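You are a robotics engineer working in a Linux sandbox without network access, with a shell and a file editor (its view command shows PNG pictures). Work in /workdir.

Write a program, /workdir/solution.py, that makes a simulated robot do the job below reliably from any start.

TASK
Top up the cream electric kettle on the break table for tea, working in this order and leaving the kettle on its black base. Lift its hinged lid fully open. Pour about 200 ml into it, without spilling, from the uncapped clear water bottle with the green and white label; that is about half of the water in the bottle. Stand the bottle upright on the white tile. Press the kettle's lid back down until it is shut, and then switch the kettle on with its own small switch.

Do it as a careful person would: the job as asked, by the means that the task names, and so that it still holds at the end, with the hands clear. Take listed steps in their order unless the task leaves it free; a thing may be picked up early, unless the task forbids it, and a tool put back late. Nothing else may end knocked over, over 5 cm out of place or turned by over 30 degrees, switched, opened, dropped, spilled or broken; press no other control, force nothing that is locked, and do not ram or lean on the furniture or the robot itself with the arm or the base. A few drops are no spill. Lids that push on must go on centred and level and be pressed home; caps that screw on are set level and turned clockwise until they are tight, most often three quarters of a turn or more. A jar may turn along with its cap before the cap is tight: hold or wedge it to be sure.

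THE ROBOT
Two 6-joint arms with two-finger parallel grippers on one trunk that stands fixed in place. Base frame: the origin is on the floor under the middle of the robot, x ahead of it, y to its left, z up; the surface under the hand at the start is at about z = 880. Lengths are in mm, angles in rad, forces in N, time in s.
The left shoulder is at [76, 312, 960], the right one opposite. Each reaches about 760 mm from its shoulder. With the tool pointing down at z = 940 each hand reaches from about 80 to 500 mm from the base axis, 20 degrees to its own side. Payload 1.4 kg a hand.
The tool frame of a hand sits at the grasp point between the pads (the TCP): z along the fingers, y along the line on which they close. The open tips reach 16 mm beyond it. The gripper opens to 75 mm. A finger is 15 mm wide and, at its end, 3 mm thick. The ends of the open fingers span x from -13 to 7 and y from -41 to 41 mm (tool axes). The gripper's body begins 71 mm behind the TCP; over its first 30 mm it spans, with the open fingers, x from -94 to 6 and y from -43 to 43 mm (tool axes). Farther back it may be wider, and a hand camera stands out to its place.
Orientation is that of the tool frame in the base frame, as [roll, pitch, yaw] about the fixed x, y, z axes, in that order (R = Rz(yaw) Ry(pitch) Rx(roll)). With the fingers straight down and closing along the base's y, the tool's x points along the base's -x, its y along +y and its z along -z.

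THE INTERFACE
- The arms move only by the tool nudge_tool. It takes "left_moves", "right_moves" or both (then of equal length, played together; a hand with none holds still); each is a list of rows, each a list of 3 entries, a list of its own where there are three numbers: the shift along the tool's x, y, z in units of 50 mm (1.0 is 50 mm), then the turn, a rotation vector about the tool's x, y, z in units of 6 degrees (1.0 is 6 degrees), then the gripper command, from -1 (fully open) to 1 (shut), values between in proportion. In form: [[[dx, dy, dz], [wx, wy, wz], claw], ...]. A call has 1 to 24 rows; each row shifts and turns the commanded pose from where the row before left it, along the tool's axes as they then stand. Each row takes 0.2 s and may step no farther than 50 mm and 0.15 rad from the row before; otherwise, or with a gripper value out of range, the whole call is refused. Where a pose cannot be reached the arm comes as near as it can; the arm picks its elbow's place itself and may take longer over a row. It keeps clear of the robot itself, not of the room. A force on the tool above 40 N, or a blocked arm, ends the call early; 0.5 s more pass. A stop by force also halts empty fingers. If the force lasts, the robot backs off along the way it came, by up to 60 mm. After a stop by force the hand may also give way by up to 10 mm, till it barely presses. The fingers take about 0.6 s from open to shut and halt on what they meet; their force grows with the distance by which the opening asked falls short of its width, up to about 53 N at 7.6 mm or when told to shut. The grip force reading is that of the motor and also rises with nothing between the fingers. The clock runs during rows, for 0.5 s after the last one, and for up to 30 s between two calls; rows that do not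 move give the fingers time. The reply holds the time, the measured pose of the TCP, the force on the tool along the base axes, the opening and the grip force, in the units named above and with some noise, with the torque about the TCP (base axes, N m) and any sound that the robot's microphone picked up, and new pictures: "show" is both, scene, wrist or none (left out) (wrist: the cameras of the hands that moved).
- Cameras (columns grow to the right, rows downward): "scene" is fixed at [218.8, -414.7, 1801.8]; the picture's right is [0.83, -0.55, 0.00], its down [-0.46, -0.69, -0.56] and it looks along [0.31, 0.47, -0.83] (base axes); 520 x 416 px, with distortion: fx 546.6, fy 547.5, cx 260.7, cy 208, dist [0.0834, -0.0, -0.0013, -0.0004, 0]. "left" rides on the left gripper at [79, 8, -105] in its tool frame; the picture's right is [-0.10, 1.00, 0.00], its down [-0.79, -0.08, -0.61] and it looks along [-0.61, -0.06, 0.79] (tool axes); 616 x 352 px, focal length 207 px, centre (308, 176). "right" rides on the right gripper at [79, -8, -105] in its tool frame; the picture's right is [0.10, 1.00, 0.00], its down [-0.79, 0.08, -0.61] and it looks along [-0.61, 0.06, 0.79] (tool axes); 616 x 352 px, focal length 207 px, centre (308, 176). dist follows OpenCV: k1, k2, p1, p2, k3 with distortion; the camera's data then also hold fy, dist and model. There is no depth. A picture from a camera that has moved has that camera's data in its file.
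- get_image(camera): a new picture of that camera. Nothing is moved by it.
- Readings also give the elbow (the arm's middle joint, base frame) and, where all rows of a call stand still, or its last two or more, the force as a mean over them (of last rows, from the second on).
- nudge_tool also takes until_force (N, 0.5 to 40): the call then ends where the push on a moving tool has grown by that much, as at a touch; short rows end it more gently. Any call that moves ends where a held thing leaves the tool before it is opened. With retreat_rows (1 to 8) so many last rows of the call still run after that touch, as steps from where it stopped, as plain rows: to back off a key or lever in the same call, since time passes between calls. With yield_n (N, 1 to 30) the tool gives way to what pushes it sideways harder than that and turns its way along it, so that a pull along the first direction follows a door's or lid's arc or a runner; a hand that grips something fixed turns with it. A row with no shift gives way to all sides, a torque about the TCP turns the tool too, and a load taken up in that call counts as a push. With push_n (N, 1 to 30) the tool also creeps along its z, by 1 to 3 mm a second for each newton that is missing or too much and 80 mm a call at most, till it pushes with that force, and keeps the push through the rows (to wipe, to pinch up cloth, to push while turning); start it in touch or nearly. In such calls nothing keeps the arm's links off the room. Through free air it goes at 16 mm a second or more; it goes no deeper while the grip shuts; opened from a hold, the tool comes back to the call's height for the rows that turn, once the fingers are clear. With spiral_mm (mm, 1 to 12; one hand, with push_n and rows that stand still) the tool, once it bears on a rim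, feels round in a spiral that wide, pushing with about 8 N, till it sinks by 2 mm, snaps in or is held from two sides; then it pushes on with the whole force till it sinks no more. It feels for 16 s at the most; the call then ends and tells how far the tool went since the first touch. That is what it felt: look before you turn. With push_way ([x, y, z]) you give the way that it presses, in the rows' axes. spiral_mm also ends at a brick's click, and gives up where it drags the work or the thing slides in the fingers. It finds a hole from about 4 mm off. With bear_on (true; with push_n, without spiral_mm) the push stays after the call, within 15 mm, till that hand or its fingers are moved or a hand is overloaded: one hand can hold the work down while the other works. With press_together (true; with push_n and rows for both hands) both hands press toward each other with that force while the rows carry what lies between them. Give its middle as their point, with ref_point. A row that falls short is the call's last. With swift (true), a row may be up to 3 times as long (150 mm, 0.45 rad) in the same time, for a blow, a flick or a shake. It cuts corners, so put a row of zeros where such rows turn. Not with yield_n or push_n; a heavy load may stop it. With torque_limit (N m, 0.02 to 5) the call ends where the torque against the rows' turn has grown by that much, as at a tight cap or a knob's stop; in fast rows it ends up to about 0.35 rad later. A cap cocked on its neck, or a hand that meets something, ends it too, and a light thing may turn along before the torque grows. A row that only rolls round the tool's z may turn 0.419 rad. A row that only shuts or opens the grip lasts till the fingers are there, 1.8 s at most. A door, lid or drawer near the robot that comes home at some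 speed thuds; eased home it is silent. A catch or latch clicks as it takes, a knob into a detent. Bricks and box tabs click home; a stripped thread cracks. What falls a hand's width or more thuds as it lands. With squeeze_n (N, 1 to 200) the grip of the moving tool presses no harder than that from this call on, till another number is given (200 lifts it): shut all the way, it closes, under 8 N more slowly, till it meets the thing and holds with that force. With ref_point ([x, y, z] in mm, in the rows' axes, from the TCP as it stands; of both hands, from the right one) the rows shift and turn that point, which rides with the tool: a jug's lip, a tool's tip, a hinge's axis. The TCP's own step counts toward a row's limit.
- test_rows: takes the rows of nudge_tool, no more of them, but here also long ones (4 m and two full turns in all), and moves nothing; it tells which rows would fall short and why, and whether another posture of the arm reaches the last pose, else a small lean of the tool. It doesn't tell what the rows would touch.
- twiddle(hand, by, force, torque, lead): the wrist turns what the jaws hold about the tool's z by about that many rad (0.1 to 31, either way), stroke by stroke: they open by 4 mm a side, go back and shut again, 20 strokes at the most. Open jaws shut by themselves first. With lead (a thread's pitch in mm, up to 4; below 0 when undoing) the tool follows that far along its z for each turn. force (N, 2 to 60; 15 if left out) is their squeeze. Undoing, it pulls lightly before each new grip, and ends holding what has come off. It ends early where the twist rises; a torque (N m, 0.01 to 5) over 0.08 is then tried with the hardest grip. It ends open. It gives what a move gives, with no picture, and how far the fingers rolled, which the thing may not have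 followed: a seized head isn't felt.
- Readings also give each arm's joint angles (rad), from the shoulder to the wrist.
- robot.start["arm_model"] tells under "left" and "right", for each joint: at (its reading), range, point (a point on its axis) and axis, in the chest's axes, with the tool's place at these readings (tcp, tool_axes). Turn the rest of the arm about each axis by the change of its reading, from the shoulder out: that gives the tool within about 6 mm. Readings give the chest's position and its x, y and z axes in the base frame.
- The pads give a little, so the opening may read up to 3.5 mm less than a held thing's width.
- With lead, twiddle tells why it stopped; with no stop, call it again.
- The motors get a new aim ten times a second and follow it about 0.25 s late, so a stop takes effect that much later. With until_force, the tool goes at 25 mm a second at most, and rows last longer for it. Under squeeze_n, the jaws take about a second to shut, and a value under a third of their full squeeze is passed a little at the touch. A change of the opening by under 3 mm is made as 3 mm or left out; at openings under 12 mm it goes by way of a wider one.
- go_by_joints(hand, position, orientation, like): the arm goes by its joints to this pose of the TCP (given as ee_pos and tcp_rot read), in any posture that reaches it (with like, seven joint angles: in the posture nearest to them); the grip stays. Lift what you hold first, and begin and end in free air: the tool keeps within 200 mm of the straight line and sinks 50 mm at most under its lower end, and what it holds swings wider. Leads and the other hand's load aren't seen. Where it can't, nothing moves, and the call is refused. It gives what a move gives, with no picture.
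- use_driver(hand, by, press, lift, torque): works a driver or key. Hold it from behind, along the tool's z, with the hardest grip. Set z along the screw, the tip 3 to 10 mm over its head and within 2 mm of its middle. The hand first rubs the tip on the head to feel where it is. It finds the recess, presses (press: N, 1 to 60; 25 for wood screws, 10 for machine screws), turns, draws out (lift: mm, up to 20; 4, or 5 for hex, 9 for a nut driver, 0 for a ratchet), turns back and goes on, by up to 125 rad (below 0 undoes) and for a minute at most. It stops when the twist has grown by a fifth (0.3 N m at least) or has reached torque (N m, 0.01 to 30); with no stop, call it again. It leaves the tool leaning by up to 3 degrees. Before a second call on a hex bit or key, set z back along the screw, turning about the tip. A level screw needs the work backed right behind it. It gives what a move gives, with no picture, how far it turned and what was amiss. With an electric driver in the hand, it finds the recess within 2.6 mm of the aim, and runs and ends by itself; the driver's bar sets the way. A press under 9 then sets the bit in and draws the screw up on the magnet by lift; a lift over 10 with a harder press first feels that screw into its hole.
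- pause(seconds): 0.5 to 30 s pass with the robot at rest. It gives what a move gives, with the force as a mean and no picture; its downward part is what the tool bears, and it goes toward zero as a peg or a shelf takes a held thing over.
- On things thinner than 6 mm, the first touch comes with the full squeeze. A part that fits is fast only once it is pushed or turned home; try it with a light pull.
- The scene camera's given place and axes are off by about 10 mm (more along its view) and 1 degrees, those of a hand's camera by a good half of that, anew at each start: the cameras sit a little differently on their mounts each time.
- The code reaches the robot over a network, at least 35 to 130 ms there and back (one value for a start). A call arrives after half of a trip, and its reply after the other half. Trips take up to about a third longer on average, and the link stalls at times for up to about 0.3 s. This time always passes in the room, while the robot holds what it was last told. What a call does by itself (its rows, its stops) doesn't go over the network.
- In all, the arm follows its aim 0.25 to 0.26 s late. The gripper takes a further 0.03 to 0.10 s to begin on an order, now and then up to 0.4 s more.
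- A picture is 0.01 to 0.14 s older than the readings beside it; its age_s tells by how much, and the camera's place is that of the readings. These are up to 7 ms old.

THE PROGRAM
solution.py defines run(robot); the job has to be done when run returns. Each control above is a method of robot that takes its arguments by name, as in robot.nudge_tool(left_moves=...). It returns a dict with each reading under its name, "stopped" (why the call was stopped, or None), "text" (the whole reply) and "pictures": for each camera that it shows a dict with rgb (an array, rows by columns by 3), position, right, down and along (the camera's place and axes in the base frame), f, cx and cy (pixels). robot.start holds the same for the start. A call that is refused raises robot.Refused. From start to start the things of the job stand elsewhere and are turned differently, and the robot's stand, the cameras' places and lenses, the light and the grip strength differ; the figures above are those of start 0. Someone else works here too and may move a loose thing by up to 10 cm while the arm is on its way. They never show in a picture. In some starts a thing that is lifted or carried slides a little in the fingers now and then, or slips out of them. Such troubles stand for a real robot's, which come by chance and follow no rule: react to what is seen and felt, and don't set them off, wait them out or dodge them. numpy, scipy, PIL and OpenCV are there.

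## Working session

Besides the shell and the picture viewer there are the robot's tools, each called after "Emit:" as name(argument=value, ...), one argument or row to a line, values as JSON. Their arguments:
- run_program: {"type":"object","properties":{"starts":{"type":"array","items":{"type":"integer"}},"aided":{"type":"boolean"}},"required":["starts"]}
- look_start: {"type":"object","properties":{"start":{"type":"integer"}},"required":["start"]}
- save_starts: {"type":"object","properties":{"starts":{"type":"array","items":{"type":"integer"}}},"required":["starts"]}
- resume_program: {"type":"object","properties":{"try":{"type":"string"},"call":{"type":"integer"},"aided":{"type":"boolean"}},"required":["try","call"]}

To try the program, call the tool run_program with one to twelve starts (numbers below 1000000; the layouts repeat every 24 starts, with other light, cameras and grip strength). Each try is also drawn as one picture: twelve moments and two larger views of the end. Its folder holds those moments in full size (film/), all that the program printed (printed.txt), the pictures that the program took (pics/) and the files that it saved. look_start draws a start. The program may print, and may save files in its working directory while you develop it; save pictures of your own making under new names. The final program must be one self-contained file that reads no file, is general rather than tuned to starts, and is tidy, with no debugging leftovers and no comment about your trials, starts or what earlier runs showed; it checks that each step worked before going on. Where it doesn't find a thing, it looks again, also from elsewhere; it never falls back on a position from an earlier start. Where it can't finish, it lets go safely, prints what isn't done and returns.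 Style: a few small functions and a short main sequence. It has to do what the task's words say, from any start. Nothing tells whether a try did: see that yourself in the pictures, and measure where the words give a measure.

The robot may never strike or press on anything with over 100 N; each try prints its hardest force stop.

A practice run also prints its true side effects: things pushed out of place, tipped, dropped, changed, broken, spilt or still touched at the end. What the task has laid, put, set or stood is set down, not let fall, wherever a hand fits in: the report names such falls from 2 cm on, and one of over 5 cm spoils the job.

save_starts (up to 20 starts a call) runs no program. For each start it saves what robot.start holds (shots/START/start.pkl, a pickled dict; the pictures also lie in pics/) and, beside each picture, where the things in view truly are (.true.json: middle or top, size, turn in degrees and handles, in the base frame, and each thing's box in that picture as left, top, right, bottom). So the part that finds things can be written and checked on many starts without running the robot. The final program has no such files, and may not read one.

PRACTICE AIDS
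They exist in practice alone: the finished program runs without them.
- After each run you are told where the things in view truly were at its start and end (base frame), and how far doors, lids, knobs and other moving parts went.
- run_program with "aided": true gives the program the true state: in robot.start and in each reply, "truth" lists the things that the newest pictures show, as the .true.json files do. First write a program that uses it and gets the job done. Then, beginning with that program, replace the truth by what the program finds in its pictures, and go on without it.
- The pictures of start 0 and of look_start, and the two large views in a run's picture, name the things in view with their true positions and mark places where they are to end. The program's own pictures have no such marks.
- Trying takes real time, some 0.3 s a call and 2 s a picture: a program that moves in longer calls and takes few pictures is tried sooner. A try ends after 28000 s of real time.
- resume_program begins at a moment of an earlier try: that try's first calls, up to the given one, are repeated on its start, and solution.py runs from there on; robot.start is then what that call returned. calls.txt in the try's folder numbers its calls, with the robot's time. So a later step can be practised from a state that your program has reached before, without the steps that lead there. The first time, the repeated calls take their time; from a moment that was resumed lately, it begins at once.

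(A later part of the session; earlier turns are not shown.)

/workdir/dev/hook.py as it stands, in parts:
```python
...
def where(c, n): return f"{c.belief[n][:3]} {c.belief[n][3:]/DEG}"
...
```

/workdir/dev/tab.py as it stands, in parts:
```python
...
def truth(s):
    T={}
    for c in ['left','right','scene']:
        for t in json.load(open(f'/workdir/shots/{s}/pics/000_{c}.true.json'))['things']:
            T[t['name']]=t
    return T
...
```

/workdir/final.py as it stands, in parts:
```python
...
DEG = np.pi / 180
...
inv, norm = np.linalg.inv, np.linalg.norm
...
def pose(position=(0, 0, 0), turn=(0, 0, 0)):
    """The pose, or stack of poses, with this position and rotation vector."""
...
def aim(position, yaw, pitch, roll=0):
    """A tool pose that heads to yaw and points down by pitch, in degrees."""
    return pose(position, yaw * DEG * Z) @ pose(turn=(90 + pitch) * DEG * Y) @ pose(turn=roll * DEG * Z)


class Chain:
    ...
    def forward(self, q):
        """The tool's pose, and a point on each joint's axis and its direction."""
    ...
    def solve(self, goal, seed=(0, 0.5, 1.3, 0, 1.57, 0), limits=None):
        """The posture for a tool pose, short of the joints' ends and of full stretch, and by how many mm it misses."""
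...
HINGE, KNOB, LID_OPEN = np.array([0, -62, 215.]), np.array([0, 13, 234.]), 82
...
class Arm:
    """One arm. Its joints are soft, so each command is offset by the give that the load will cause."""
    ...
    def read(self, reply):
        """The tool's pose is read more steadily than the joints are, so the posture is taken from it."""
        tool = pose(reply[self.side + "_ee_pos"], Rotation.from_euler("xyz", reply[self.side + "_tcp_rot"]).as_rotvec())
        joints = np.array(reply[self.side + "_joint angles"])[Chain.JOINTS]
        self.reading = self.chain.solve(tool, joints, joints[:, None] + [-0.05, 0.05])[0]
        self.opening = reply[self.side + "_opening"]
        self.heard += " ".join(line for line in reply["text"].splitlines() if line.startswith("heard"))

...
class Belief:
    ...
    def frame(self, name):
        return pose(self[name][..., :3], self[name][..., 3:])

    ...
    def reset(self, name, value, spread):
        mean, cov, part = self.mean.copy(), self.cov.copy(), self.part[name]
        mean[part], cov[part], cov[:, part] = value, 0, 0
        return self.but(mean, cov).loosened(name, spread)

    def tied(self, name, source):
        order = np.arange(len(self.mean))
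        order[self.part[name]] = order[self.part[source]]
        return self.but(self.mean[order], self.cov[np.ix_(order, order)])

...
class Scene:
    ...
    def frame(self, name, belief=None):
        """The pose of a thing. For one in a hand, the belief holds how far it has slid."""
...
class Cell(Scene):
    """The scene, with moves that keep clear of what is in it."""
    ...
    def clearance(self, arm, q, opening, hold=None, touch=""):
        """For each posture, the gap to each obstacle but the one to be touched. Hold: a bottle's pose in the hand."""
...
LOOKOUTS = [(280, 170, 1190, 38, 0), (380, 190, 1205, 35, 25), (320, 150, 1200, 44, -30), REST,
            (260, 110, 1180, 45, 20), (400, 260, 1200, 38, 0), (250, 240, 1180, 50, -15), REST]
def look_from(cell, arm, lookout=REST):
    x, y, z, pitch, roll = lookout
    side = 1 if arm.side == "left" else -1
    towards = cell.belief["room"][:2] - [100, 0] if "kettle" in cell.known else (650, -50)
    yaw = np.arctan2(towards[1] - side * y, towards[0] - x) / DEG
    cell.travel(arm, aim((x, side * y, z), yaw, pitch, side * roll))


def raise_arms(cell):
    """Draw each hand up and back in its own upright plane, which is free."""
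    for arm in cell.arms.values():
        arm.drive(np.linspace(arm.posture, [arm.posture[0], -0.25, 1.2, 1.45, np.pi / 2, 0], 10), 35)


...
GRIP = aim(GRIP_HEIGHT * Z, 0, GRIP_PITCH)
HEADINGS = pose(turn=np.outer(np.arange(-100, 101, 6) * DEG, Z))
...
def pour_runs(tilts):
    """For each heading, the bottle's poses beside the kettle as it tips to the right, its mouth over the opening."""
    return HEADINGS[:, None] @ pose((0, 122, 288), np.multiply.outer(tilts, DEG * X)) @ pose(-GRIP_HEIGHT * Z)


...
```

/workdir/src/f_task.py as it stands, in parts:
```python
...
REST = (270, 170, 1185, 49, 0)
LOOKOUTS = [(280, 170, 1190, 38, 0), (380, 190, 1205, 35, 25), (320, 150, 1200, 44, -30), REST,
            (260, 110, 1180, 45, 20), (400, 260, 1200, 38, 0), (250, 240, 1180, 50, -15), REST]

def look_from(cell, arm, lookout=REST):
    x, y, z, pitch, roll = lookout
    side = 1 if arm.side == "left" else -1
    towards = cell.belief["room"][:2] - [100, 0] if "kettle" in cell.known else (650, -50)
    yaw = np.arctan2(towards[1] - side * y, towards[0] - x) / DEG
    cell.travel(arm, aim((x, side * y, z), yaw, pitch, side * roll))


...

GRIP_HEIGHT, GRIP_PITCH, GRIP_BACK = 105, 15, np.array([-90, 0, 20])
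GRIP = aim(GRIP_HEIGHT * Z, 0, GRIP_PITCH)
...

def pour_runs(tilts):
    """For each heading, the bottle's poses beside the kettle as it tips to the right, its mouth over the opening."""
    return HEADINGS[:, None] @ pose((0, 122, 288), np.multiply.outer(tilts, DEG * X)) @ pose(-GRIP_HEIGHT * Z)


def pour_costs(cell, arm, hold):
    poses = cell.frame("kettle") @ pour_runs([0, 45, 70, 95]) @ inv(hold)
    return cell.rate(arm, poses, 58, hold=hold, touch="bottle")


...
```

```bash
cd /workdir; cat /tmp/plan.py; cat dev/hook.py; cat build.sh; cat dev/tab.py; cat dev/mont2.py; ls runs dev
```

```text
"offline: plan every step on true layouts"
import pickle,sys,time; sys.path.insert(0,'/workdir/dev')
from tab import truth
exec(open('/workdir/final.py').read()); np.set_printoptions(precision=1,suppress=True,linewidth=200)
class Stop(Exception): pass
for n in map(int,sys.argv[1:]):
    R=type('R',(),{})(); R.start=pickle.load(open(f'/workdir/shots/{n}/start.pkl','rb')); c=Cell(R); c.poured=0; T=truth(n); k=T['kettle']['centre']; t=T['white wall tile']; out=[]; t0=time.time(); worst=[]
    def drive(a,q,sp): a.reading=a.goal=q[-1]
    Arm.drive=drive; Arm.set_grip=lambda a,o,squeeze=0: setattr(a,'opening',o if o else 57 if squeeze==0 else 20 if squeeze==10 else 0); Arm.weigh=lambda a:W.pop(0); W=[420,320,220]; Arm.read0=getattr(Arm,'read0',Arm.read); R.pause=lambda seconds:None; c.arms['left'].read=c.arms['right'].read=lambda r:0
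    c.photograph=lambda *a:0; c.find=c.confirm=lambda n:1; c.lid_angle=lambda:c.lid; c.lamp_is_lit=lambda:1; c.calibrate_cameras=lambda:0
    def route(a,g):
        p=Cell.route(c,a,g); r=c.clearance(a,p,a.opening,c.hold(a)); worst.append(r[1:-1].min()); 
        if a.chain.tool(g)[2,3]<1176 or a.chain.tool(g)[0,3]>420: z=a.chain.tool(g)[:3,2]; out.append('%s y%d p%d j3 %.1f c%d/%d'%(a.side[0].upper(),np.arctan2(z[1],z[0])/DEG,-np.arcsin(z[2])/DEG,g[2],r[-1].min(),r.min()))
        return p
    c.route=route
    try:
        raise_arms(c); [look_from(c,a,LOOKOUTS[0]) for a in c.arms.values()]
        c.belief=c.belief.reset('kettle',[k[0],k[1]+31,880,0,0,0],[0]*6).tied('room','kettle').reset('bottle',[*T['water bottle']['centre'][:2],880,0,0,0],[0]*6).reset('tile',[*t['centre'][:2],880,0,0,t['yaw']*DEG],[0]*6); c.known={'kettle','bottle','tile'}
        survey(c,['kettle'],8); set_lid(c,LID_OPEN); arm=take_bottle(c,True); pour(c,arm); stand_on_tile(c,arm); set_lid(c,0); switch_on(c)
    except Trouble as e: out.append('FAIL '+str(e))
    print(n,' | '.join(out),'worst %d'%min(worst),'%.0fs'%(time.time()-t0))


# ======== development hooks
import pickle, time, traceback, functools
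np.set_printoptions(precision=1, suppress=True, linewidth=200)
LOG = []; CELL = []; T0 = time.time()
def dbg(*a):
    print(*a, file=open('dbg.txt', 'a'))
def state():
    c = CELL[0]
    return dict(mean=c.belief.mean.copy(), cov=c.belief.cov.copy(), known=set(c.known), carried=dict(c.carried), lid=c.lid,
                arms={s: dict(reading=a.reading, opening=a.opening, goal=a.goal, command=a.command, errors=a.errors, weight=a.weight, trim=a.trim) for s, a in c.arms.items()})
class Spy:
    def __init__(s, robot):
        s.r = robot; s.start = robot.start; s.Refused = robot.Refused; s.tag = ''; s.n = 0; LOG.append(dict(robot.start, tag='start'))
    def __getattr__(s, name):
        def call(**kw):
            r = getattr(s.r, name)(**kw); s.n += 1; LOG.append(dict(r, tag=s.tag, call=name, kw=kw, state=state()))
            if r.get('stopped'): dbg('STOPPED', r['stopped'])
            for l in r['text'].split('\n'):
                if 'heard' in l or 'short' in l: dbg('   >>', s.n, l[:200])
            return r
        return call
def wrap(owner, name, say):
    f = getattr(owner, name) if owner else globals()[name]
    @functools.wraps(f)
    def g(*a, **k):
        if not owner: dbg(f'== {name} call {len(LOG)} real {time.time()-T0:.0f}'); CELL[0].robot.tag = name
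        r = f(*a, **k)
        if say: dbg(f'  {len(LOG)-1} {name}', say(r, *a, **k))
        return r
    setattr(owner, name, g) if owner else globals().__setitem__(name, g)
def err(r, a, *x, **k): return f"{a.side[0]} p {a.tool[:3,3].round()} err {(a.tool-a.chain.tool(a.goal))[:3,3]} rot {turn_of(a.tool@inv(a.chain.tool(a.goal)))/DEG}"
def where(c, n): return f"{c.belief[n][:3]} {c.belief[n][3:]/DEG}"
wrap(Scene, 'find', lambda r, c, n: f"{n} {r} {where(c,n)}")
_fit = Scene.fit
def fit(c, n, shape, covers, prior, reach=None):
    r = _fit(c, n, shape, covers, prior, reach)
    if 'fingers' not in n or r[0] < .45: dbg(f"      fit {n} {''.join(v.side[0] for v in covers)} {'' if reach is None else 'r%d'%reach} {r[0]:.2f}", *([r[1][n][:3], r[1][n][3:]/DEG] if n in prior.part else []))
    LOG[-1].setdefault('fits', []).append((n, r[0], r[1].mean, reach))
    return r
Scene.fit = fit
wrap(Scene, 'lid_angle', lambda r, c: r); wrap(Scene, 'lamp_is_lit', lambda r, c: r)
wrap(Arm, 'follow', err); wrap(Arm, 'settle', err); wrap(Arm, 'weigh', lambda r, *a: round(r)); wrap(Arm, 'set_grip', lambda r, a, *x, **k: a.opening)
wrap(Cell, 'route', lambda r, c, a, g: f"{a.side[0]} to {a.chain.tool(g)[:3,3].round()} q {g.round(2).tolist()} clear {c.clearance(a,r,a.opening,c.hold(a)).min(1)[[0,-1]]} min {c.clearance(a,r,a.opening,c.hold(a)).min():.0f}")
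for n in HOOKED: wrap(None, n, (lambda r, c, a, h, t: f"asked {t:.1f} reached {r}") if n == 'tip_bottle' else None)
_init = Cell.__init__
def init(c, robot): _init(c, robot); CELL.append(c)
Cell.__init__ = init
_run = run
def run(robot):
    try: _run(Spy(robot))
    except Exception: dbg(traceback.format_exc()); print(traceback.format_exc()[-400:])
    finally:
        dbg('end real %.0f' % (time.time() - T0), 'errors', {s: a.errors / DEG for s, a in CELL[0].arms.items()}); pickle.dump(LOG, open('log.pkl', 'wb'))
cd /workdir; cat src/[a-f]_*.py > final.py
{ cat final.py; echo; echo "HOOKED=[n for n in 'survey swing_lid take_bottle pour tip_bottle stand_on_tile set_down switch_on recover'.split() if n in globals()]"; cat dev/hook.py; } > solution.py
import pickle,json,numpy as np
def truth(s):
    T={}
    for c in ['left','right','scene']:
        for t in json.load(open(f'/workdir/shots/{s}/pics/000_{c}.true.json'))['things']:
            T[t['name']]=t
    return T
if __name__=='__main__':
  names=set()
  for s in range(24):
    T=truth(s); d=pickle.load(open(f'shots/{s}/start.pkl','rb'))
    names|=set(T)
    g=lambda n,k:T[n].get(k) if n in T else None
    i=lambda v:[int(x) for x in v] if v is not None else None
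    print(s,'base',i(g('kettle base','centre')),'ky',g('kettle','yaw'),'ksz',i(g('kettle','size')),'bot',i(g('water bottle','centre')),i(g('water bottle','size')),'tile',i(g('white wall tile','centre')),g('white wall tile','yaw'),'sw',i(g('kettle switch','handles')[0]),g('kettle switch','axis'),'cup',i(g('paper cup','centre')),'mw',i(g('microwave door','pivot')))
    print('     R',d['right_ee_pos'],d['right_tcp_rot'],'L',d['left_ee_pos'],'cam',d['scene']['position'] if 'scene' in d else d['pictures']['scene']['position'], d['chest position'])
  print(names)
"mont2.py out cols scale run:index:cam ..."
import sys,pickle,cv2,numpy as np
sys.path.insert(0,'/workdir/dev')
from sheet import sheet
ims=[]; sc=float(sys.argv[3])
for a in sys.argv[4:]:
    t=a.split(':'); e=pickle.load(open(f'/workdir/runs/{t[0]}/log.pkl','rb'))[int(t[1])]; cam={'l':'left','r':'right','s':'scene'}[t[2]]
    im=e['pictures'][cam]['rgb'][:,:,::-1]
    if cam!='scene': im=cv2.rotate(im,cv2.ROTATE_180)
    if len(t)>3: x0,y0,x1,y1=map(int,t[3].split(',')); im=im[y0:y1,x0:x1]
    im=cv2.resize(im,None,fx=sc,fy=sc,interpolation=cv2.INTER_CUBIC if sc>1 else cv2.INTER_AREA); cv2.putText(im,':'.join(t[:3]),(3,14),0,0.5,(0,255,255),1); ims.append(im)
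sheet(ims,sys.argv[1],int(sys.argv[2]))
dev:
ba.py
base0.py
base1.py
hook.py
kin.py
lag.py
mont.py
mont2.py
off.py
ov.py
ov2.py
reach.py
rect.py
sheet.py
survey.py
tab.py
tags.py
wan.py

runs:
003_start0
004_start11
004_start16
004_start4
005_start11
006_start11
007_start11
008_start11
009_start0
009_start1
009_start7
009_start9
010_start0
010_start12
010_start14
010_start2
010_start3
010_start5
010_start7
010_start9
```

```bash
cd /workdir; export OMP_NUM_THREADS=1 OPENBLAS_NUM_THREADS=1; python3 - <<'E'
import sys,pickle; sys.path.insert(0,'dev')
from tab import truth
import numpy as np
for s in range(24):
    T=truth(s); k=T['kettle']['centre']; b=T['water bottle']['centre']; t=T['white wall tile']
    print(s,'K',int(k[0]),int(k[1]+31),'yaw',T['kettle']['yaw'],'bot',int(b[0]),int(b[1]),'tile',int(t['centre'][0]),int(t['centre'][1]),t['yaw'])
for n,t in truth(0).items(): print(n,t['centre'] if 'centre' in t else t.get('top'),t.get('size'))
E
cat > /tmp/pr.py <<'E'
import pickle,sys,time; sys.path.insert(0,'/workdir/dev')
from tab import truth
exec(open('/workdir/final.py').read()); np.set_printoptions(precision=1,suppress=True,linewidth=220)
for n in map(int,sys.argv[1:]):
    R=type('R',(),{})(); R.start=pickle.load(open(f'/workdir/shots/{n}/start.pkl','rb')); c=Cell(R); T=truth(n); k=T['kettle']['centre']; t=T['white wall tile']
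    c.belief=c.belief.reset('kettle',[k[0],k[1]+31,880,0,0,0],[0]*6).tied('room','kettle').reset('bottle',[*T['water bottle']['centre'][:2],880,0,0,0],[0]*6).reset('tile',[*t['centre'][:2],880,0,0,t['yaw']*DEG],[0]*6); c.known={'kettle','bottle','tile'}; c.lid=LID_OPEN
    def drive(a,q,sp): a.reading=a.goal=q[-1]
    Arm.drive=drive; raise_arms(c); [look_from(c,a) for a in c.arms.values()]
    print(n,c.belief['kettle'][:2])
    for a in c.arms.values():
        poses=c.frame('kettle')@pour_runs([0,45,70,95])@GRIP
        q,m=a.chain.solve(poses); room=c.clearance(a,q,58,hold=inv(GRIP),touch='bottle')
        for i in range(len(HEADINGS)):
            if m[i].max()<40: print(' ',a.side,-100+6*i,m[i],'j3',q[i,:,2],'room',room[i].min(0).astype(int))
E
python3 /tmp/pr.py 0 1 7
```

```text
0 K 720 -102 yaw -90.0 bot 568 -82 tile 433 -68 -130.0
1 K 770 -202 yaw -90.0 bot 456 -51 tile 461 -257 -107.0
2 K 770 -202 yaw -90.0 bot 623 -99 tile 456 -112 -39.0
3 K 770 -202 yaw -90.0 bot 646 -54 tile 489 -120 138.0
4 K 720 -202 yaw -90.0 bot 540 -171 tile 361 -157 116.0
5 K 720 -152 yaw -90.0 bot 429 54 tile 383 -143 95.0
6 K 720 -152 yaw -90.0 bot 564 -112 tile 426 -196 99.0
7 K 720 48 yaw -90.0 bot 554 143 tile 412 42 166.0
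8 K 770 -202 yaw -90.0 bot 581 -63 tile 443 -101 72.0
9 K 720 -252 yaw -90.0 bot 461 -18 tile 399 -158 39.0
10 K 720 -152 yaw -90.0 bot 567 1 tile 522 -161 -113.0
11 K 720 -152 yaw -90.0 bot 524 -68 tile 366 -132 63.0
12 K 720 -152 yaw -90.0 bot 582 1 tile 512 -184 -173.0
13 K 720 -252 yaw -90.0 bot 589 -99 tile 408 -86 -43.0
14 K 720 -102 yaw -90.0 bot 533 -66 tile 506 46 -3.0
15 K 720 -152 yaw -90.0 bot 572 -112 tile 365 -183 127.0
16 K 720 -152 yaw -90.0 bot 503 46 tile 489 -140 133.0
17 K 720 -202 yaw -90.0 bot 559 -134 tile 447 -28 -73.0
18 K 720 -102 yaw -90.0 bot 556 12 tile 425 22 -67.0
19 K 720 -152 yaw -90.0 bot 518 -45 tile 443 -153 -180.0
20 K 720 -202 yaw -90.0 bot 598 -44 tile 420 -237 105.0
21 K 720 -152 yaw -90.0 bot 537 -92 tile 452 26 -29.0
22 K 720 -202 yaw -90.0 bot 511 -52 tile 462 -220 -46.0
23 K 720 -152 yaw -90.0 bot 465 -76 tile 419 -200 -160.0
kettle lid [721.0, -105.0, 1095.0] None
water bottle [568.0, -82.0, 986.0] [64.0, 64.0, 213.0]
kettle [720.0, -133.0, 994.0] [219.0, 156.0, 196.0]
white wall tile [433.0, -68.0, 884.0] [150.0, 75.0, 8.0]
kettle switch [623.0, -158.0, 918.0] None
teaspoon [450.0, 520.0, 887.0] [140.0, 29.0, 14.0]
enamel mug [440.0, 230.0, 920.0] [118.0, 86.0, 80.0]
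microwave door [328.0, -494.0, 1021.0] None
kettle base [720.0, -102.0, 891.0] [179.0, 179.0, 23.0]
dish towel [613.0, 447.0, 881.0] None
ham sandwich [600.0, 580.0, 898.0] None
microwave cord [785.0, -330.0, 909.0] None
paper cup [620.0, 150.0, 936.0] [90.0, 88.0, 112.0]
0 [ 720. -102.]
1 [ 770. -202.]
7 [720.  48.]
```

View /workdir/start0/pics/000_scene.png

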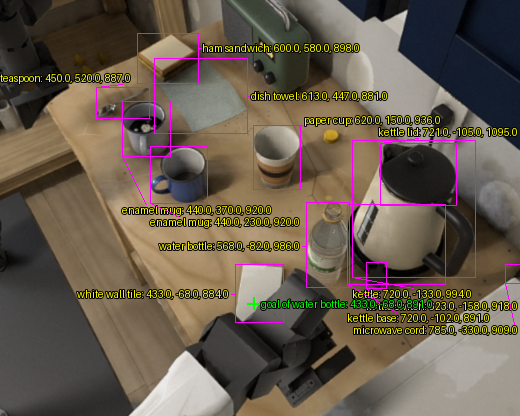

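```bash
cd /workdir; export OMP_NUM_THREADS=1 OPENBLAS_NUM_THREADS=1; cat > /tmp/pr.py <<'E'
import pickle,sys,time; sys.path.insert(0,'/workdir/dev')
from tab import truth
exec(open('/workdir/final.py').read()); np.set_printoptions(precision=1,suppress=True,linewidth=220)
R=type('R',(),{})(); R.start=pickle.load(open(f'/workdir/shots/0/start.pkl','rb')); c=Cell(R)
a=c.arms['right']; print(a.chain.points, a.chain.home[:3,3], a.chain.limits); t,p,ax=a.chain.forward(np.array([0,1.5,.24,0,1.57,0])); print(p,t[:3,3])
# margin: how far further the kettle could be
for K,side in (((720,-102),'right'),((770,-202),'right'),((720,48),'left'),((720,-252),'right')):
  a=c.arms[side]; base=np.array([60,300 if side=='left' else -300]); u=np.r_[(K-base)/norm(K-base),0]
  for gp,gh,phi in ((15,105,0),(5,105,0),(5,90,0),(15,90,0),(15,105,-15),(15,105,15),(5,105,15),(5,105,-15)):
    hold=inv(aim(gh*Z,phi,gp)); out=[]
    for tilt,mouth in ((55,(0,25,300)),(70,(0,20,280)),(90,(0,15,262))):
        B=pose((*K,880))@HEADINGS@pose(mouth,tilt*DEG*X)@pose(-213*Z)@inv(hold)
        d=np.arange(-80,81,5); q,m=a.chain.solve(pose(d[:,None]*u)[:,None]@B)
        marg=np.where(m<1,d[:,None],-99).max(0); out.append(marg)
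    out=np.array(out); i=out.min(0).argmax(); print(K,side,gp,gh,phi,'best heading',-100+6*i,out[:,i],out.min(0)[max(i-3,0):i+4])
E
python3 /tmp/pr.py
```

```text
[[  60.1 -300.1  919.1]
 [  79.7 -296.1  960. ]
 [  70.4 -298.  1223.8]
 [ 313.9 -248.2 1266.9]
 [ 382.8 -234.1 1221.1]
 [ 365.3 -236.7 1171.1]] [ 387.5 -219.7 1035.8] [[-2.6  3. ]
 [-1.5  2.1]
 [ 0.   3.1]
 [-1.5  1.5]
 [ 0.   3.1]
 [-2.1  2.1]]
[[  60.1 -300.1  919.1]
 [  80.1 -300.1  960. ]
 [ 343.4 -300.1  978.7]
 [ 595.  -300.   996.6]
 [ 674.6 -300.  1023.2]
 [ 702.8 -300.   978.2]] [ 824.5 -299.9  912.8]
(720, -102) right 15 105 0 best heading 26 [20 30 35] [ 5 10 15 20 20 20 15]
(720, -102) right 5 105 0 best heading 32 [50 55 55] [30 40 45 50 50 50 45]
(720, -102) right 5 90 0 best heading 38 [60 65 60] [45 50 55 60 60 60 55]
(720, -102) right 15 90 0 best heading 32 [30 35 40] [15 20 25 30 30 25 20]
(720, -102) right 15 105 -15 best heading 38 [-5 -5  0] [-20 -10 -10  -5 -10 -15 -30]
(720, -102) right 15 105 15 best heading 14 [30 35 40] [10 20 25 30 30 30 30]
(720, -102) right 5 105 15 best heading 26 [55 60 60] [35 45 50 55 55 55 50]
(720, -102) right 5 105 -15 best heading 32 [25 25 20] [-5  5 15 20 20 20 15]
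(770, -202) right 15 105 0 best heading 20 [-5  0 10] [-20 -15 -10  -5  -5 -10 -15]
(770, -202) right 5 105 0 best heading 26 [25 30 30] [10 15 20 25 25 20 15]
(770, -202) right 5 90 0 best heading 26 [30 35 35] [10 20 25 30 30 30 30]
(770, -202) right 15 90 0 best heading 20 [ 0  5 10] [-20 -10  -5   0   0   0  -5]
(770, -202) right 15 105 -15 best heading 20 [-35 -30 -25] [-60 -50 -40 -35 -35 -35 -40]
(770, -202) right 15 105 15 best heading 8 [ 5 10 15] [-15  -5   0   5   5   5   0]
(770, -202) right 5 105 15 best heading 20 [30 35 35] [15 20 25 30 30 25 20]
(770, -202) right 5 105 -15 best heading 20 [-10 -10 -10] [-40 -30 -15 -10 -10 -10 -10]
(720, 48) left 15 105 0 best heading -10 [ 5 10 20] [-10  -5   0   5   5   0  -5]
(720, 48) left 5 105 0 best heading -4 [35 40 40] [15 25 30 35 35 35 30]
(720, 48) left 5 90 0 best heading 2 [45 45 45] [30 35 40 45 40 40 35]
(720, 48) left 15 90 0 best heading -10 [10 15 20] [-10   0   5  10  10  10  10]
(720, 48) left 15 105 -15 best heading -4 [-25 -20 -15] [-40 -35 -30 -25 -25 -25 -35]
(720, 48) left 15 105 15 best heading -16 [15 25 25] [ 0 10 10 15 15 15 10]
(720, 48) left 5 105 15 best heading -10 [40 45 45] [25 30 35 40 40 35 35]
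(720, 48) left 5 105 -15 best heading -10 [0 0 0] [-35 -20 -10   0   0   0   0]
(720, -252) right 15 105 0 best heading 14 [50 55 65] [30 40 45 50 50 45 45]
(720, -252) right 5 105 0 best heading 20 [80 80 80] [60 70 75 80 80 80 75]
(720, -252) right 5 90 0 best heading 14 [80 80 80] [50 60 70 80 80 80 80]
(720, -252) right 15 90 0 best heading 14 [55 60 65] [30 40 50 55 55 55 55]
(720, -252) right 15 105 -15 best heading 20 [20 25 30] [ 0 10 15 20 20 20 10]
(720, -252) right 15 105 15 best heading 8 [60 65 70] [45 50 55 60 60 60 55]
(720, -252) right 5 105 15 best heading 8 [80 80 80] [55 65 75 80 80 80 80]
(720, -252) right 5 105 -15 best heading 14 [45 45 45] [ 5 20 35 45 45 45 45]
```

```bash
cd /workdir; export OMP_NUM_THREADS=1 OPENBLAS_NUM_THREADS=1; python3 - <<'E'
import re
p='src/f_task.py'; s=open(p).read()
s=s.replace("GRIP_HEIGHT, GRIP_PITCH, GRIP_BACK = 105, 15, np.array([-90, 0, 20])","GRIP_HEIGHT, GRIP_PITCH, GRIP_BACK = 112, 8, np.array([-90, 0, 20])")
old=s[s.index("def pour_runs"):s.index("def pour_costs")]
new='''def pour_runs(tilts):
    """For each heading, the bottle's poses beside the kettle as it tips to the right, its mouth over the opening."""
    path = [np.interp(tilts, [0, 45, 70, 95], values) for values in ([-35, -10, -6, -6], [140, 118, 116, 116], [245, 260, 270, 277])]
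    return HEADINGS[:, None] @ pose(np.transpose(path), np.multiply.outer(tilts, DEG * X)) @ pose(-GRIP_HEIGHT * Z)


'''
s=s.replace(old,new)
s=s.replace("(260, 110, 1180, 45, 20), (400, 260, 1200, 38, 0), (250, 240, 1180, 50, -15), REST]","(300, 130, 1190, 42, 20), (400, 260, 1200, 38, 0), (270, 240, 1185, 47, -15), REST]")
open(p,'w').write(s)
E
sh build.sh; (python3 /tmp/plan.py 0 1 2 3 4 5 6 7 8 9 10 11 > /tmp/p1.txt & python3 /tmp/plan.py 12 13 14 15 16 17 18 19 20 21 22 23 > /tmp/p2.txt; wait); cat /tmp/p1.txt /tmp/p2.txt
```

```text
0 L y-46 p28 j3 0.5 c212/104 | R y15 p-2 j3 1.5 c14/14 | R y25 p7 j3 2.4 c37/37 | R y14 p7 j3 0.8 c35/32 | R y31 p7 j3 2.4 c40/35 | R y2 p5 j3 1.5 c14/14 | R y12 p41 j3 1.4 c43/43 worst 16 6s
1 L y-45 p26 j3 0.5 c254/93 | R y-4 p-2 j3 1.3 c36/36 | R y8 p7 j3 2.5 c49/42 | R y14 p7 j3 0.8 c35/32 | R y2 p7 j3 2.5 c40/35 | R y-2 p4 j3 1.3 c11/11 | R y29 p41 j3 1.0 c40/39 worst 29 9s
2 L y-45 p26 j3 0.5 c254/93 | R y0 p-2 j3 1.4 c35/35 | R y19 p7 j3 2.2 c37/37 | R y14 p7 j3 0.8 c35/32 | R y13 p7 j3 2.4 c40/35 | R y-2 p4 j3 1.3 c11/11 | R y29 p41 j3 1.0 c40/40 worst 29 6s
3 L y-45 p26 j3 0.5 c254/93 | R y-4 p-2 j3 1.3 c36/36 | R y55 p7 j3 1.7 c37/37 | R y14 p7 j3 0.8 c35/22 | R y19 p7 j3 2.3 c40/35 | R y-2 p4 j3 1.3 c11/11 | R y29 p41 j3 1.0 c39/39 worst 29 7s
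4 L y-50 p29 j3 0.5 c203/93 | R y14 p2 j3 1.5 c25/25 | R y14 p7 j3 2.6 c37/37 | R y8 p7 j3 1.1 c35/32 | R y26 p8 j3 2.7 c40/35 | R y1 p10 j3 1.3 c10/10 | R y30 p41 j3 1.4 c41/41 worst 29 7s
5 L y-48 p28 j3 0.5 c206/102 | R y-9 p2 j3 1.3 c41/41 | R y43 p7 j3 2.5 c46/43 | R y8 p7 j3 0.9 c35/28 | R y25 p7 j3 2.6 c40/35 | R y1 p10 j3 1.4 c13/13 | R y29 p41 j3 1.4 c39/39 worst 29 7s
6 L y-48 p28 j3 0.5 c206/102 | R y19 p-2 j3 1.5 c32/32 | R y19 p7 j3 2.4 c37/37 | R y8 p7 j3 0.9 c35/32 | R y7 p7 j3 2.6 c40/35 | R y1 p10 j3 1.4 c13/13 | R y29 p41 j3 1.4 c39/39 worst 29 8s
7 R y48 p33 j3 0.8 c36/35 | FAIL no free way to the kettle worst 19 3s
8 L y-45 p26 j3 0.5 c254/93 | R y-4 p-2 j3 1.3 c36/36 | R y25 p7 j3 2.3 c37/37 | R y14 p7 j3 0.8 c35/32 | R y19 p7 j3 2.4 c40/35 | R y-2 p4 j3 1.3 c11/11 | R y29 p41 j3 1.0 c41/41 worst 29 7s
9 L y-52 p30 j3 0.5 c201/66 | R y-14 p2 j3 1.4 c41/41 | R y92 p8 j3 1.5 c37/37 | R y8 p7 j3 1.2 c35/2 | R y13 p7 j3 2.6 c40/35 | R y0 p15 j3 1.2 c14/14 | R y30 p41 j3 1.3 c40/40 worst 29 7s
10 L y-48 p28 j3 0.5 c207/102 | R y-9 p2 j3 1.3 c41/41 | R y37 p7 j3 2.2 c37/37 | R y8 p7 j3 0.9 c35/28 | R y14 p7 j3 2.2 c40/35 | R y0 p15 j3 1.2 c14/14 | R y35 p41 j3 1.3 c11/11 worst 21 7s
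11 L y-48 p28 j3 0.5 c206/102 | R y0 p2 j3 1.4 c32/32 | R y25 p7 j3 2.5 c37/37 | R y8 p7 j3 0.9 c35/32 | R y25 p7 j3 2.6 c40/35 | R y1 p10 j3 1.4 c13/13 | R y29 p41 j3 1.4 c40/40 worst 29 7s
12 L y-48 p28 j3 0.5 c207/102 | R y-9 p2 j3 1.3 c41/41 | R y49 p7 j3 2.1 c37/37 | R y8 p7 j3 0.9 c35/22 | R y14 p7 j3 2.3 c40/35 | R y0 p15 j3 1.2 c14/14 | R y41 p41 j3 1.2 c6/6 worst 24 7s
13 L y-52 p30 j3 0.5 c201/66 | R y-14 p2 j3 1.4 c41/41 | R y55 p7 j3 2.0 c37/37 | R y8 p7 j3 1.2 c35/19 | R y14 p7 j3 2.4 c40/35 | R y0 p15 j3 1.2 c14/14 | R y30 p41 j3 1.3 c41/40 worst 29 7s
14 L y-46 p27 j3 0.5 c212/104 | R y15 p-2 j3 1.5 c31/31 | R y25 p7 j3 2.5 c37/37 | R y14 p7 j3 0.8 c35/32 | R y38 p7 j3 1.9 c40/35 | R y1 p10 j3 1.4 c13/13 | R y12 p41 j3 1.4 c43/43 worst 29 5s
15 L y-48 p28 j3 0.5 c206/102 | R y19 p-2 j3 1.5 c32/32 | R y19 p7 j3 2.4 c37/37 | R y8 p7 j3 0.9 c35/32 | R y20 p7 j3 2.7 c40/35 | R y1 p10 j3 1.4 c13/13 | R y29 p41 j3 1.4 c40/40 worst 29 8s
16 L y-48 p28 j3 0.5 c207/102 | R y-9 p2 j3 1.3 c41/41 | R y37 p7 j3 2.3 c37/37 | R y8 p7 j3 0.9 c35/32 | R y19 p7 j3 2.3 c40/35 | R y0 p15 j3 1.2 c12/12 | R y29 p41 j3 1.4 c39/39 worst 29 8s
17 L y-50 p29 j3 0.5 c203/93 | R y14 p-2 j3 1.6 c34/34 | R y19 p7 j3 2.5 c37/37 | R y8 p7 j3 1.1 c35/32 | R y37 p7 j3 2.3 c40/35 | R y0 p15 j3 1.2 c14/14 | R y30 p41 j3 1.4 c41/41 worst 29 6s
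18 L y-46 p27 j3 0.5 c212/104 | R y-9 p2 j3 1.1 c32/32 | R y31 p7 j3 2.3 c37/37 | R y14 p7 j3 0.8 c35/32 | R y43 p7 j3 2.2 c40/35 | R y1 p10 j3 1.4 c13/13 | R y12 p41 j3 1.4 c43/43 worst 29 4s
19 L y-48 p28 j3 0.5 c206/102 | R y-9 p2 j3 1.2 c26/26 | R y31 p7 j3 2.5 c37/37 | R y8 p7 j3 0.9 c35/32 | R y19 p7 j3 2.5 c40/35 | R y1 p10 j3 1.4 c13/13 | R y29 p41 j3 1.4 c41/41 worst 29 8s
20 L y-50 p29 j3 0.5 c203/93 | R y-14 p2 j3 1.3 c41/41 | R y61 p7 j3 1.8 c37/37 | R y8 p7 j3 1.1 c35/12 | R y8 p7 j3 2.6 c40/35 | R y0 p15 j3 1.2 c14/14 | R y30 p41 j3 1.4 c41/41 worst 29 7s
21 L y-48 p28 j3 0.5 c206/102 | R y10 p-2 j3 1.6 c34/34 | R y25 p7 j3 2.5 c37/37 | R y8 p7 j3 0.9 c35/32 | R y38 p7 j3 2.1 c40/35 | R y1 p10 j3 1.4 c13/13 | R y29 p41 j3 1.4 c39/39 worst 29 7s
22 L y-50 p29 j3 0.5 c203/93 | R y-14 p2 j3 1.3 c41/41 | R y25 p7 j3 2.5 c37/37 | R y8 p7 j3 1.1 c35/32 | R y13 p8 j3 2.5 c40/35 | R y0 p15 j3 1.2 c14/14 | R y30 p41 j3 1.4 c37/37 worst 29 9s
23 L y-48 p28 j3 0.5 c206/102 | R y-9 p2 j3 1.2 c37/37 | R y25 p7 j3 2.7 c49/42 | R y8 p7 j3 0.9 c35/32 | R y7 p7 j3 2.6 c40/35 | R y1 p10 j3 1.4 c13/13 | R y29 p41 j3 1.4 c39/39 worst 29 7s
```

```bash
cd /workdir; export OMP_NUM_THREADS=1 OPENBLAS_NUM_THREADS=1; cat > /tmp/lk.py <<'E'
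import pickle,sys,time; sys.path.insert(0,'/workdir/dev')
exec(open('/workdir/final.py').read()); np.set_printoptions(precision=2,suppress=True,linewidth=220)
R=type('R',(),{})(); R.start=pickle.load(open(f'/workdir/shots/0/start.pkl','rb')); c=Cell(R)
for L in LOOKOUTS+[(390,250,1200,34,0),(400,260,1205,30,0)]:
  x,y,z,pitch,roll=L; out=[]
  for side,a in ((1,c.arms['left']),(-1,c.arms['right'])):
    for t in ((650,-50),(620,-252),(620,48),(670,-202)):
        yaw=np.arctan2(t[1]-side*y,t[0]-x)/DEG; q,m=a.chain.solve(aim((x,side*y,z),yaw,pitch,side*roll)); out.append('%.0f/%.1f/%.2f'%(m,q[2],q[3]))
  print(L,out)
E
python3 /tmp/lk.py
```

```text
(280, 170, 1190, 38, 0) ['0/1.5/1.18', '0/1.4/1.26', '0/1.5/1.20', '0/1.5/1.21', '0/1.5/1.21', '40/1.2/1.48', '0/1.5/1.18', '0/1.3/1.44']
(380, 190, 1205, 35, 25) ['0/1.3/1.12', '0/1.1/1.40', '0/1.3/1.06', '0/1.2/1.25', '0/1.3/1.05', '0/1.1/1.30', '0/1.3/1.15', '0/1.2/1.15']
(320, 150, 1200, 44, -30) ['0/1.2/1.30', '0/1.1/1.42', '0/1.2/1.30', '0/1.2/1.35', '0/1.2/1.31', '88/0.9/1.48', '0/1.2/1.30', '19/1.1/1.48']
(270, 170, 1185, 49, 0) ['0/1.3/1.42', '0/1.3/1.47', '0/1.3/1.44', '0/1.3/1.44', '0/1.3/1.45', '102/1.0/1.48', '0/1.3/1.42', '53/1.1/1.48']
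(300, 130, 1190, 42, 20) ['0/1.3/1.23', '0/1.3/1.24', '0/1.3/1.31', '0/1.3/1.22', '0/1.3/1.32', '175/0.5/1.48', '0/1.3/1.22', '61/0.9/1.48']
(400, 260, 1200, 38, 0) ['19/0.9/1.48', '146/0.5/1.48', '0/1.0/1.40', '124/0.5/1.48', '0/1.1/1.33', '0/1.2/1.12', '47/0.8/1.48', '0/1.2/1.12']
(270, 240, 1185, 47, -15) ['12/1.3/1.48', '79/1.1/1.48', '0/1.4/1.45', '46/1.2/1.48', '0/1.4/1.44', '0/1.4/1.46', '17/1.3/1.48', '0/1.4/1.43']
(270, 170, 1185, 49, 0) ['0/1.3/1.42', '0/1.3/1.47', '0/1.3/1.44', '0/1.3/1.44', '0/1.3/1.45', '102/1.0/1.48', '0/1.3/1.42', '53/1.1/1.48']
(390, 250, 1200, 34, 0) ['0/1.1/1.35', '147/0.5/1.48', '0/1.2/1.22', '30/0.9/1.48', '0/1.3/1.17', '0/1.4/1.02', '0/1.1/1.42', '0/1.4/1.01']
(400, 260, 1205, 30, 0) ['0/1.1/1.35', '141/0.5/1.48', '0/1.2/1.20', '42/0.9/1.48', '0/1.3/1.13', '0/1.4/0.91', '0/1.0/1.44', '0/1.4/0.92']
```

```bash
cd /workdir; export OMP_NUM_THREADS=1 OPENBLAS_NUM_THREADS=1; python3 - <<'E'
p='src/f_task.py'; s=open(p).read()
s=s.replace("(400, 260, 1200, 38, 0), (270, 240, 1185, 47, -15), REST]","(390, 250, 1200, 34, 0), (280, 230, 1185, 45, -15), REST]")
s=s.replace('''    towards = cell.belief["room"][:2] - [100, 0] if "kettle" in cell.known else (650, -50)
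    yaw = np.arctan2(towards[1] - side * y, towards[0] - x) / DEG
''','''    yaw = np.arctan2(-50 - side * y, 650 - x) / DEG
''')
open(p,'w').write(s)
E
sh build.sh; python3 /tmp/lk.py | cut -c1-140 | tail -5; python3 /tmp/plan.py 9
```

```text
(390, 250, 1200, 34, 0) ['0/1.1/1.35', '147/0.5/1.48', '0/1.2/1.22', '30/0.9/1.48', '0/1.3/1.17', '0/1.4/1.02', '0/1.1/1.42', '0/1.4/1.01']
(280, 230, 1185, 45, -15) ['0/1.3/1.44', '50/1.2/1.48', '0/1.4/1.38', '20/1.3/1.48', '0/1.4/1.37', '0/1.4/1.42', '0/1.3/1.45', '0/1.4/1.38']
(270, 170, 1185, 49, 0) ['0/1.3/1.42', '0/1.3/1.47', '0/1.3/1.44', '0/1.3/1.44', '0/1.3/1.45', '102/1.0/1.48', '0/1.3/1.42', '53/1.1/1.48']
(390, 250, 1200, 34, 0) ['0/1.1/1.35', '147/0.5/1.48', '0/1.2/1.22', '30/0.9/1.48', '0/1.3/1.17', '0/1.4/1.02', '0/1.1/1.42', '0/1.4/1.01']
(400, 260, 1205, 30, 0) ['0/1.1/1.35', '141/0.5/1.48', '0/1.2/1.20', '42/0.9/1.48', '0/1.3/1.13', '0/1.4/0.91', '0/1.0/1.44', '0/1.4/0.92']
9 R y-14 p2 j3 1.4 c41/41 | R y92 p8 j3 1.5 c37/37 | R y8 p7 j3 1.2 c35/2 | R y13 p7 j3 2.6 c40/35 | R y0 p15 j3 1.2 c14/14 | R y30 p41 j3 1.3 c40/40 worst 29 8s
```

Emit:
run_program(
  starts=[11,1],
  aided=true,
)

```text
start 11: the program ran to its end; ended at 100 s after 44 calls; force stops 0; side effects: none; picture: runs/011_start11/film.png
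truly, at the start (base frame, mm): kettle lid middle [721.0, -155.0, 1095.0], turned to -0.0 degrees (shut 0.0, open 82.0); water bottle middle [524.0, -68.0, 986.0], turned -76.0 degrees; kettle middle [720.0, -183.0, 994.0], turned -90.0 degrees; white wall tile middle [366.0, -132.0, 884.0], turned 63.0 degrees; kettle switch middle [623.0, -208.0, 918.0], turned to 0.0 degrees (shut 0.0, open 14.0); teaspoon middle [450.0, 470.0, 887.0], turned -170.0 degrees; enamel mug middle [440.0, 320.0, 920.0], turned -120.0 degrees; microwave door middle [328.0, -544.0, 1021.0], turned to 0.0 degrees (shut 0.0, open 100.0); kettle base middle [720.0, -152.0, 891.0], turned -90.0 degrees; microwave cord middle [785.0, -380.0, 909.0]; enamel mug middle [440.0, 180.0, 920.0], turned -180.0 degrees; microwave plug middle [878.0, -330.0, 1050.0], turned -90.0 degrees; ham sandwich middle [600.0, 530.0, 898.0]; dish towel middle [613.0, 397.0, 881.0], its own corners [[543.0, 501.0, 881.0], [537.0, 304.0, 881.0], [675.0, 296.0, 881.0], [682.0, 493.0, 881.0]], 100% lying open; kettle cord middle [849.0, -94.0, 919.0]; paper cup middle [620.0, 100.0, 936.0], turned -180.0 degrees
truly, at the end (base frame, mm): kettle lid middle [721.0, -204.0, 1152.0], turned to 82.0 degrees (shut 0.0, open 82.0); water bottle middle [524.0, -68.0, 986.0], turned -76.0 degrees; kettle middle [721.0, -183.0, 994.0], turned -91.0 degrees; white wall tile middle [366.0, -132.0, 884.0], turned 63.0 degrees; kettle switch middle [624.0, -206.0, 918.0], turned to 0.0 degrees (shut 0.0, open 14.0); paper cup middle [620.0, 100.0, 936.0], turned -180.0 degrees; enamel mug middle [440.0, 180.0, 920.0], turned -180.0 degrees; kettle base middle [720.0, -152.0, 891.0], turned -90.0 degrees; enamel mug middle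 [440.0, 320.0, 920.0], turned -120.0 degrees; kettle cord middle [849.0, -94.0, 919.0]; lid middle [780.0, 120.0, 886.0], turned -180.0 degrees; kettle plug middle [878.0, -60.0, 1050.0], turned -90.0 degrees; teaspoon middle [450.0, 470.0, 887.0], turned -170.0 degrees
truly, parts that move: kettle lid turns from 0 (shut) to 82 (open) degrees: -0 at the start, -0 to 82 on the way, 82 at the end; kettle switch turns from 0 (shut) to 14 (open) degrees: 0 at the start, 0 to 0 on the way, 0 at the end; microwave door turns from 0 (shut) to 100 (open) degrees: 0 at the start, 0 to 0 on the way, 0 at the end
e 364, in outline
    points, ways, contrast = shape.outline(inv(frame)[:3, 3], 2.5 * distance / self.focal)
                             ~~~~~~~~~~~~~^^^^^^^^^^^^^^^^^^^^^^^^^^^^^^^^^^^^^^^^^^^^^^^^
  File "solution.py", line 168, in outline
    marks = np.arange(spacing / 2, run[-1], spacing)
                                   ~~~^^^^
IndexError: index -1 is out of bounds for axis 0 with size 0

start 1: the program ran to its end; ended at 190 s after 76 calls; force stops 0; side effects: water is still touched; picture: runs/011_start1/film.png
truly, at the start (base frame, mm): kettle lid middle [771.0, -205.0, 1095.0], turned to -0.0 degrees (shut 0.0, open 82.0); water bottle middle [456.0, -51.0, 986.0], turned -117.0 degrees; kettle middle [770.0, -233.0, 994.0], turned -90.0 degrees; white wall tile middle [461.0, -257.0, 884.0], turned -107.0 degrees; kettle switch middle [673.0, -258.0, 918.0], turned to 0.0 degrees (shut 0.0, open 14.0); enamel mug middle [490.0, 270.0, 920.0], turned -120.0 degrees; enamel mug middle [490.0, 130.0, 920.0], turned -180.0 degrees; microwave door middle [378.0, -594.0, 1021.0], turned to 0.0 degrees (shut 0.0, open 100.0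); ham sandwich middle [650.0, 480.0, 898.0]; paper cup middle [670.0, 50.0, 936.0], turned -180.0 degrees
truly, at the end (base frame, mm): kettle lid middle [771.0, -255.0, 1152.0], turned to 81.8 degrees (shut 0.0, open 82.0); water bottle middle [696.0, -88.0, 1099.0], turned -105.0 degrees; kettle middle [771.0, -233.0, 994.0], turned -90.0 degrees; white wall tile middle [461.0, -257.0, 884.0], turned -107.0 degrees; kettle switch middle [674.0, -257.0, 918.0], turned to 0.0 degrees (shut 0.0, open 14.0); paper cup middle [670.0, 50.0, 936.0], turned -180.0 degrees; kettle plug middle [928.0, -110.0, 1050.0], turned -90.0 degrees; kettle base middle [770.0, -202.0, 891.0], turned -90.0 degrees; kettle cord middle [899.0, -144.0, 919.0]; lid middle [830.0, 70.0, 886.0], turned -180.0 degrees; enamel mug middle [490.0, 130.0, 920.0], turned -180.0 degrees; enamel mug middle [490.0, 270.0, 920.0], turned -120.0 degrees; microwave plug middle [928.0, -380.0, 1050.0], turned -90.0 degrees; radio tuning knob middle [791.0, 251.0, 936.0], turned to 0.0 degrees (shut 0.0, open 270.0); microwave cord middle [835.0, -430.0, 909.0]; radio volume knob middle [791.0, 298.0, 936.0], turned to 0.0 degrees (shut 0.0, open 270.0)
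truly, parts that move: kettle lid turns from 0 (shut) to 82 (open) degrees: -0 at the start, -0 to 82 on the way, 81.8 at the end; kettle switch turns from 0 (shut) to 14 (open) degrees: 0 at the start, 0 to 0 on the way, 0 at the end; microwave door turns from 0 (shut) to 100 (open) degrees: 0 at the start, 0 to 0 on the way, 0 at the end; radio tuning knob turns from 0 (shut) to 270 (open) degrees: 0 at the start, 0 to 0 on the way, 0 at the end; radio volume knob turns from 0 (shut) to 270 (open) degrees: 0 at the start, 0 to 0 on the way, 0 at the end
nspace(start, end, 6))[heading] @ inv(cell.hold(arm)), speed)
    ~~~~~~~~~~^^^^^^^^^^^^^^^^^^^^^^^^^^^^^^^^^^^^^^^^^^^^^^^^^^^^^^^^^^^^^^^^^^^^^^^^^^^^^^^^^^^^^^^^^^^^^^^^^^^^
  File "solution.py", line 1029, in g
    r = f(*a, **k)
  File "solution.py", line 283, in follow
    raise Trouble(f"the {self.side} arm cannot reach far enough")
<run_path>.Trouble: the right arm cannot reach far enough
```

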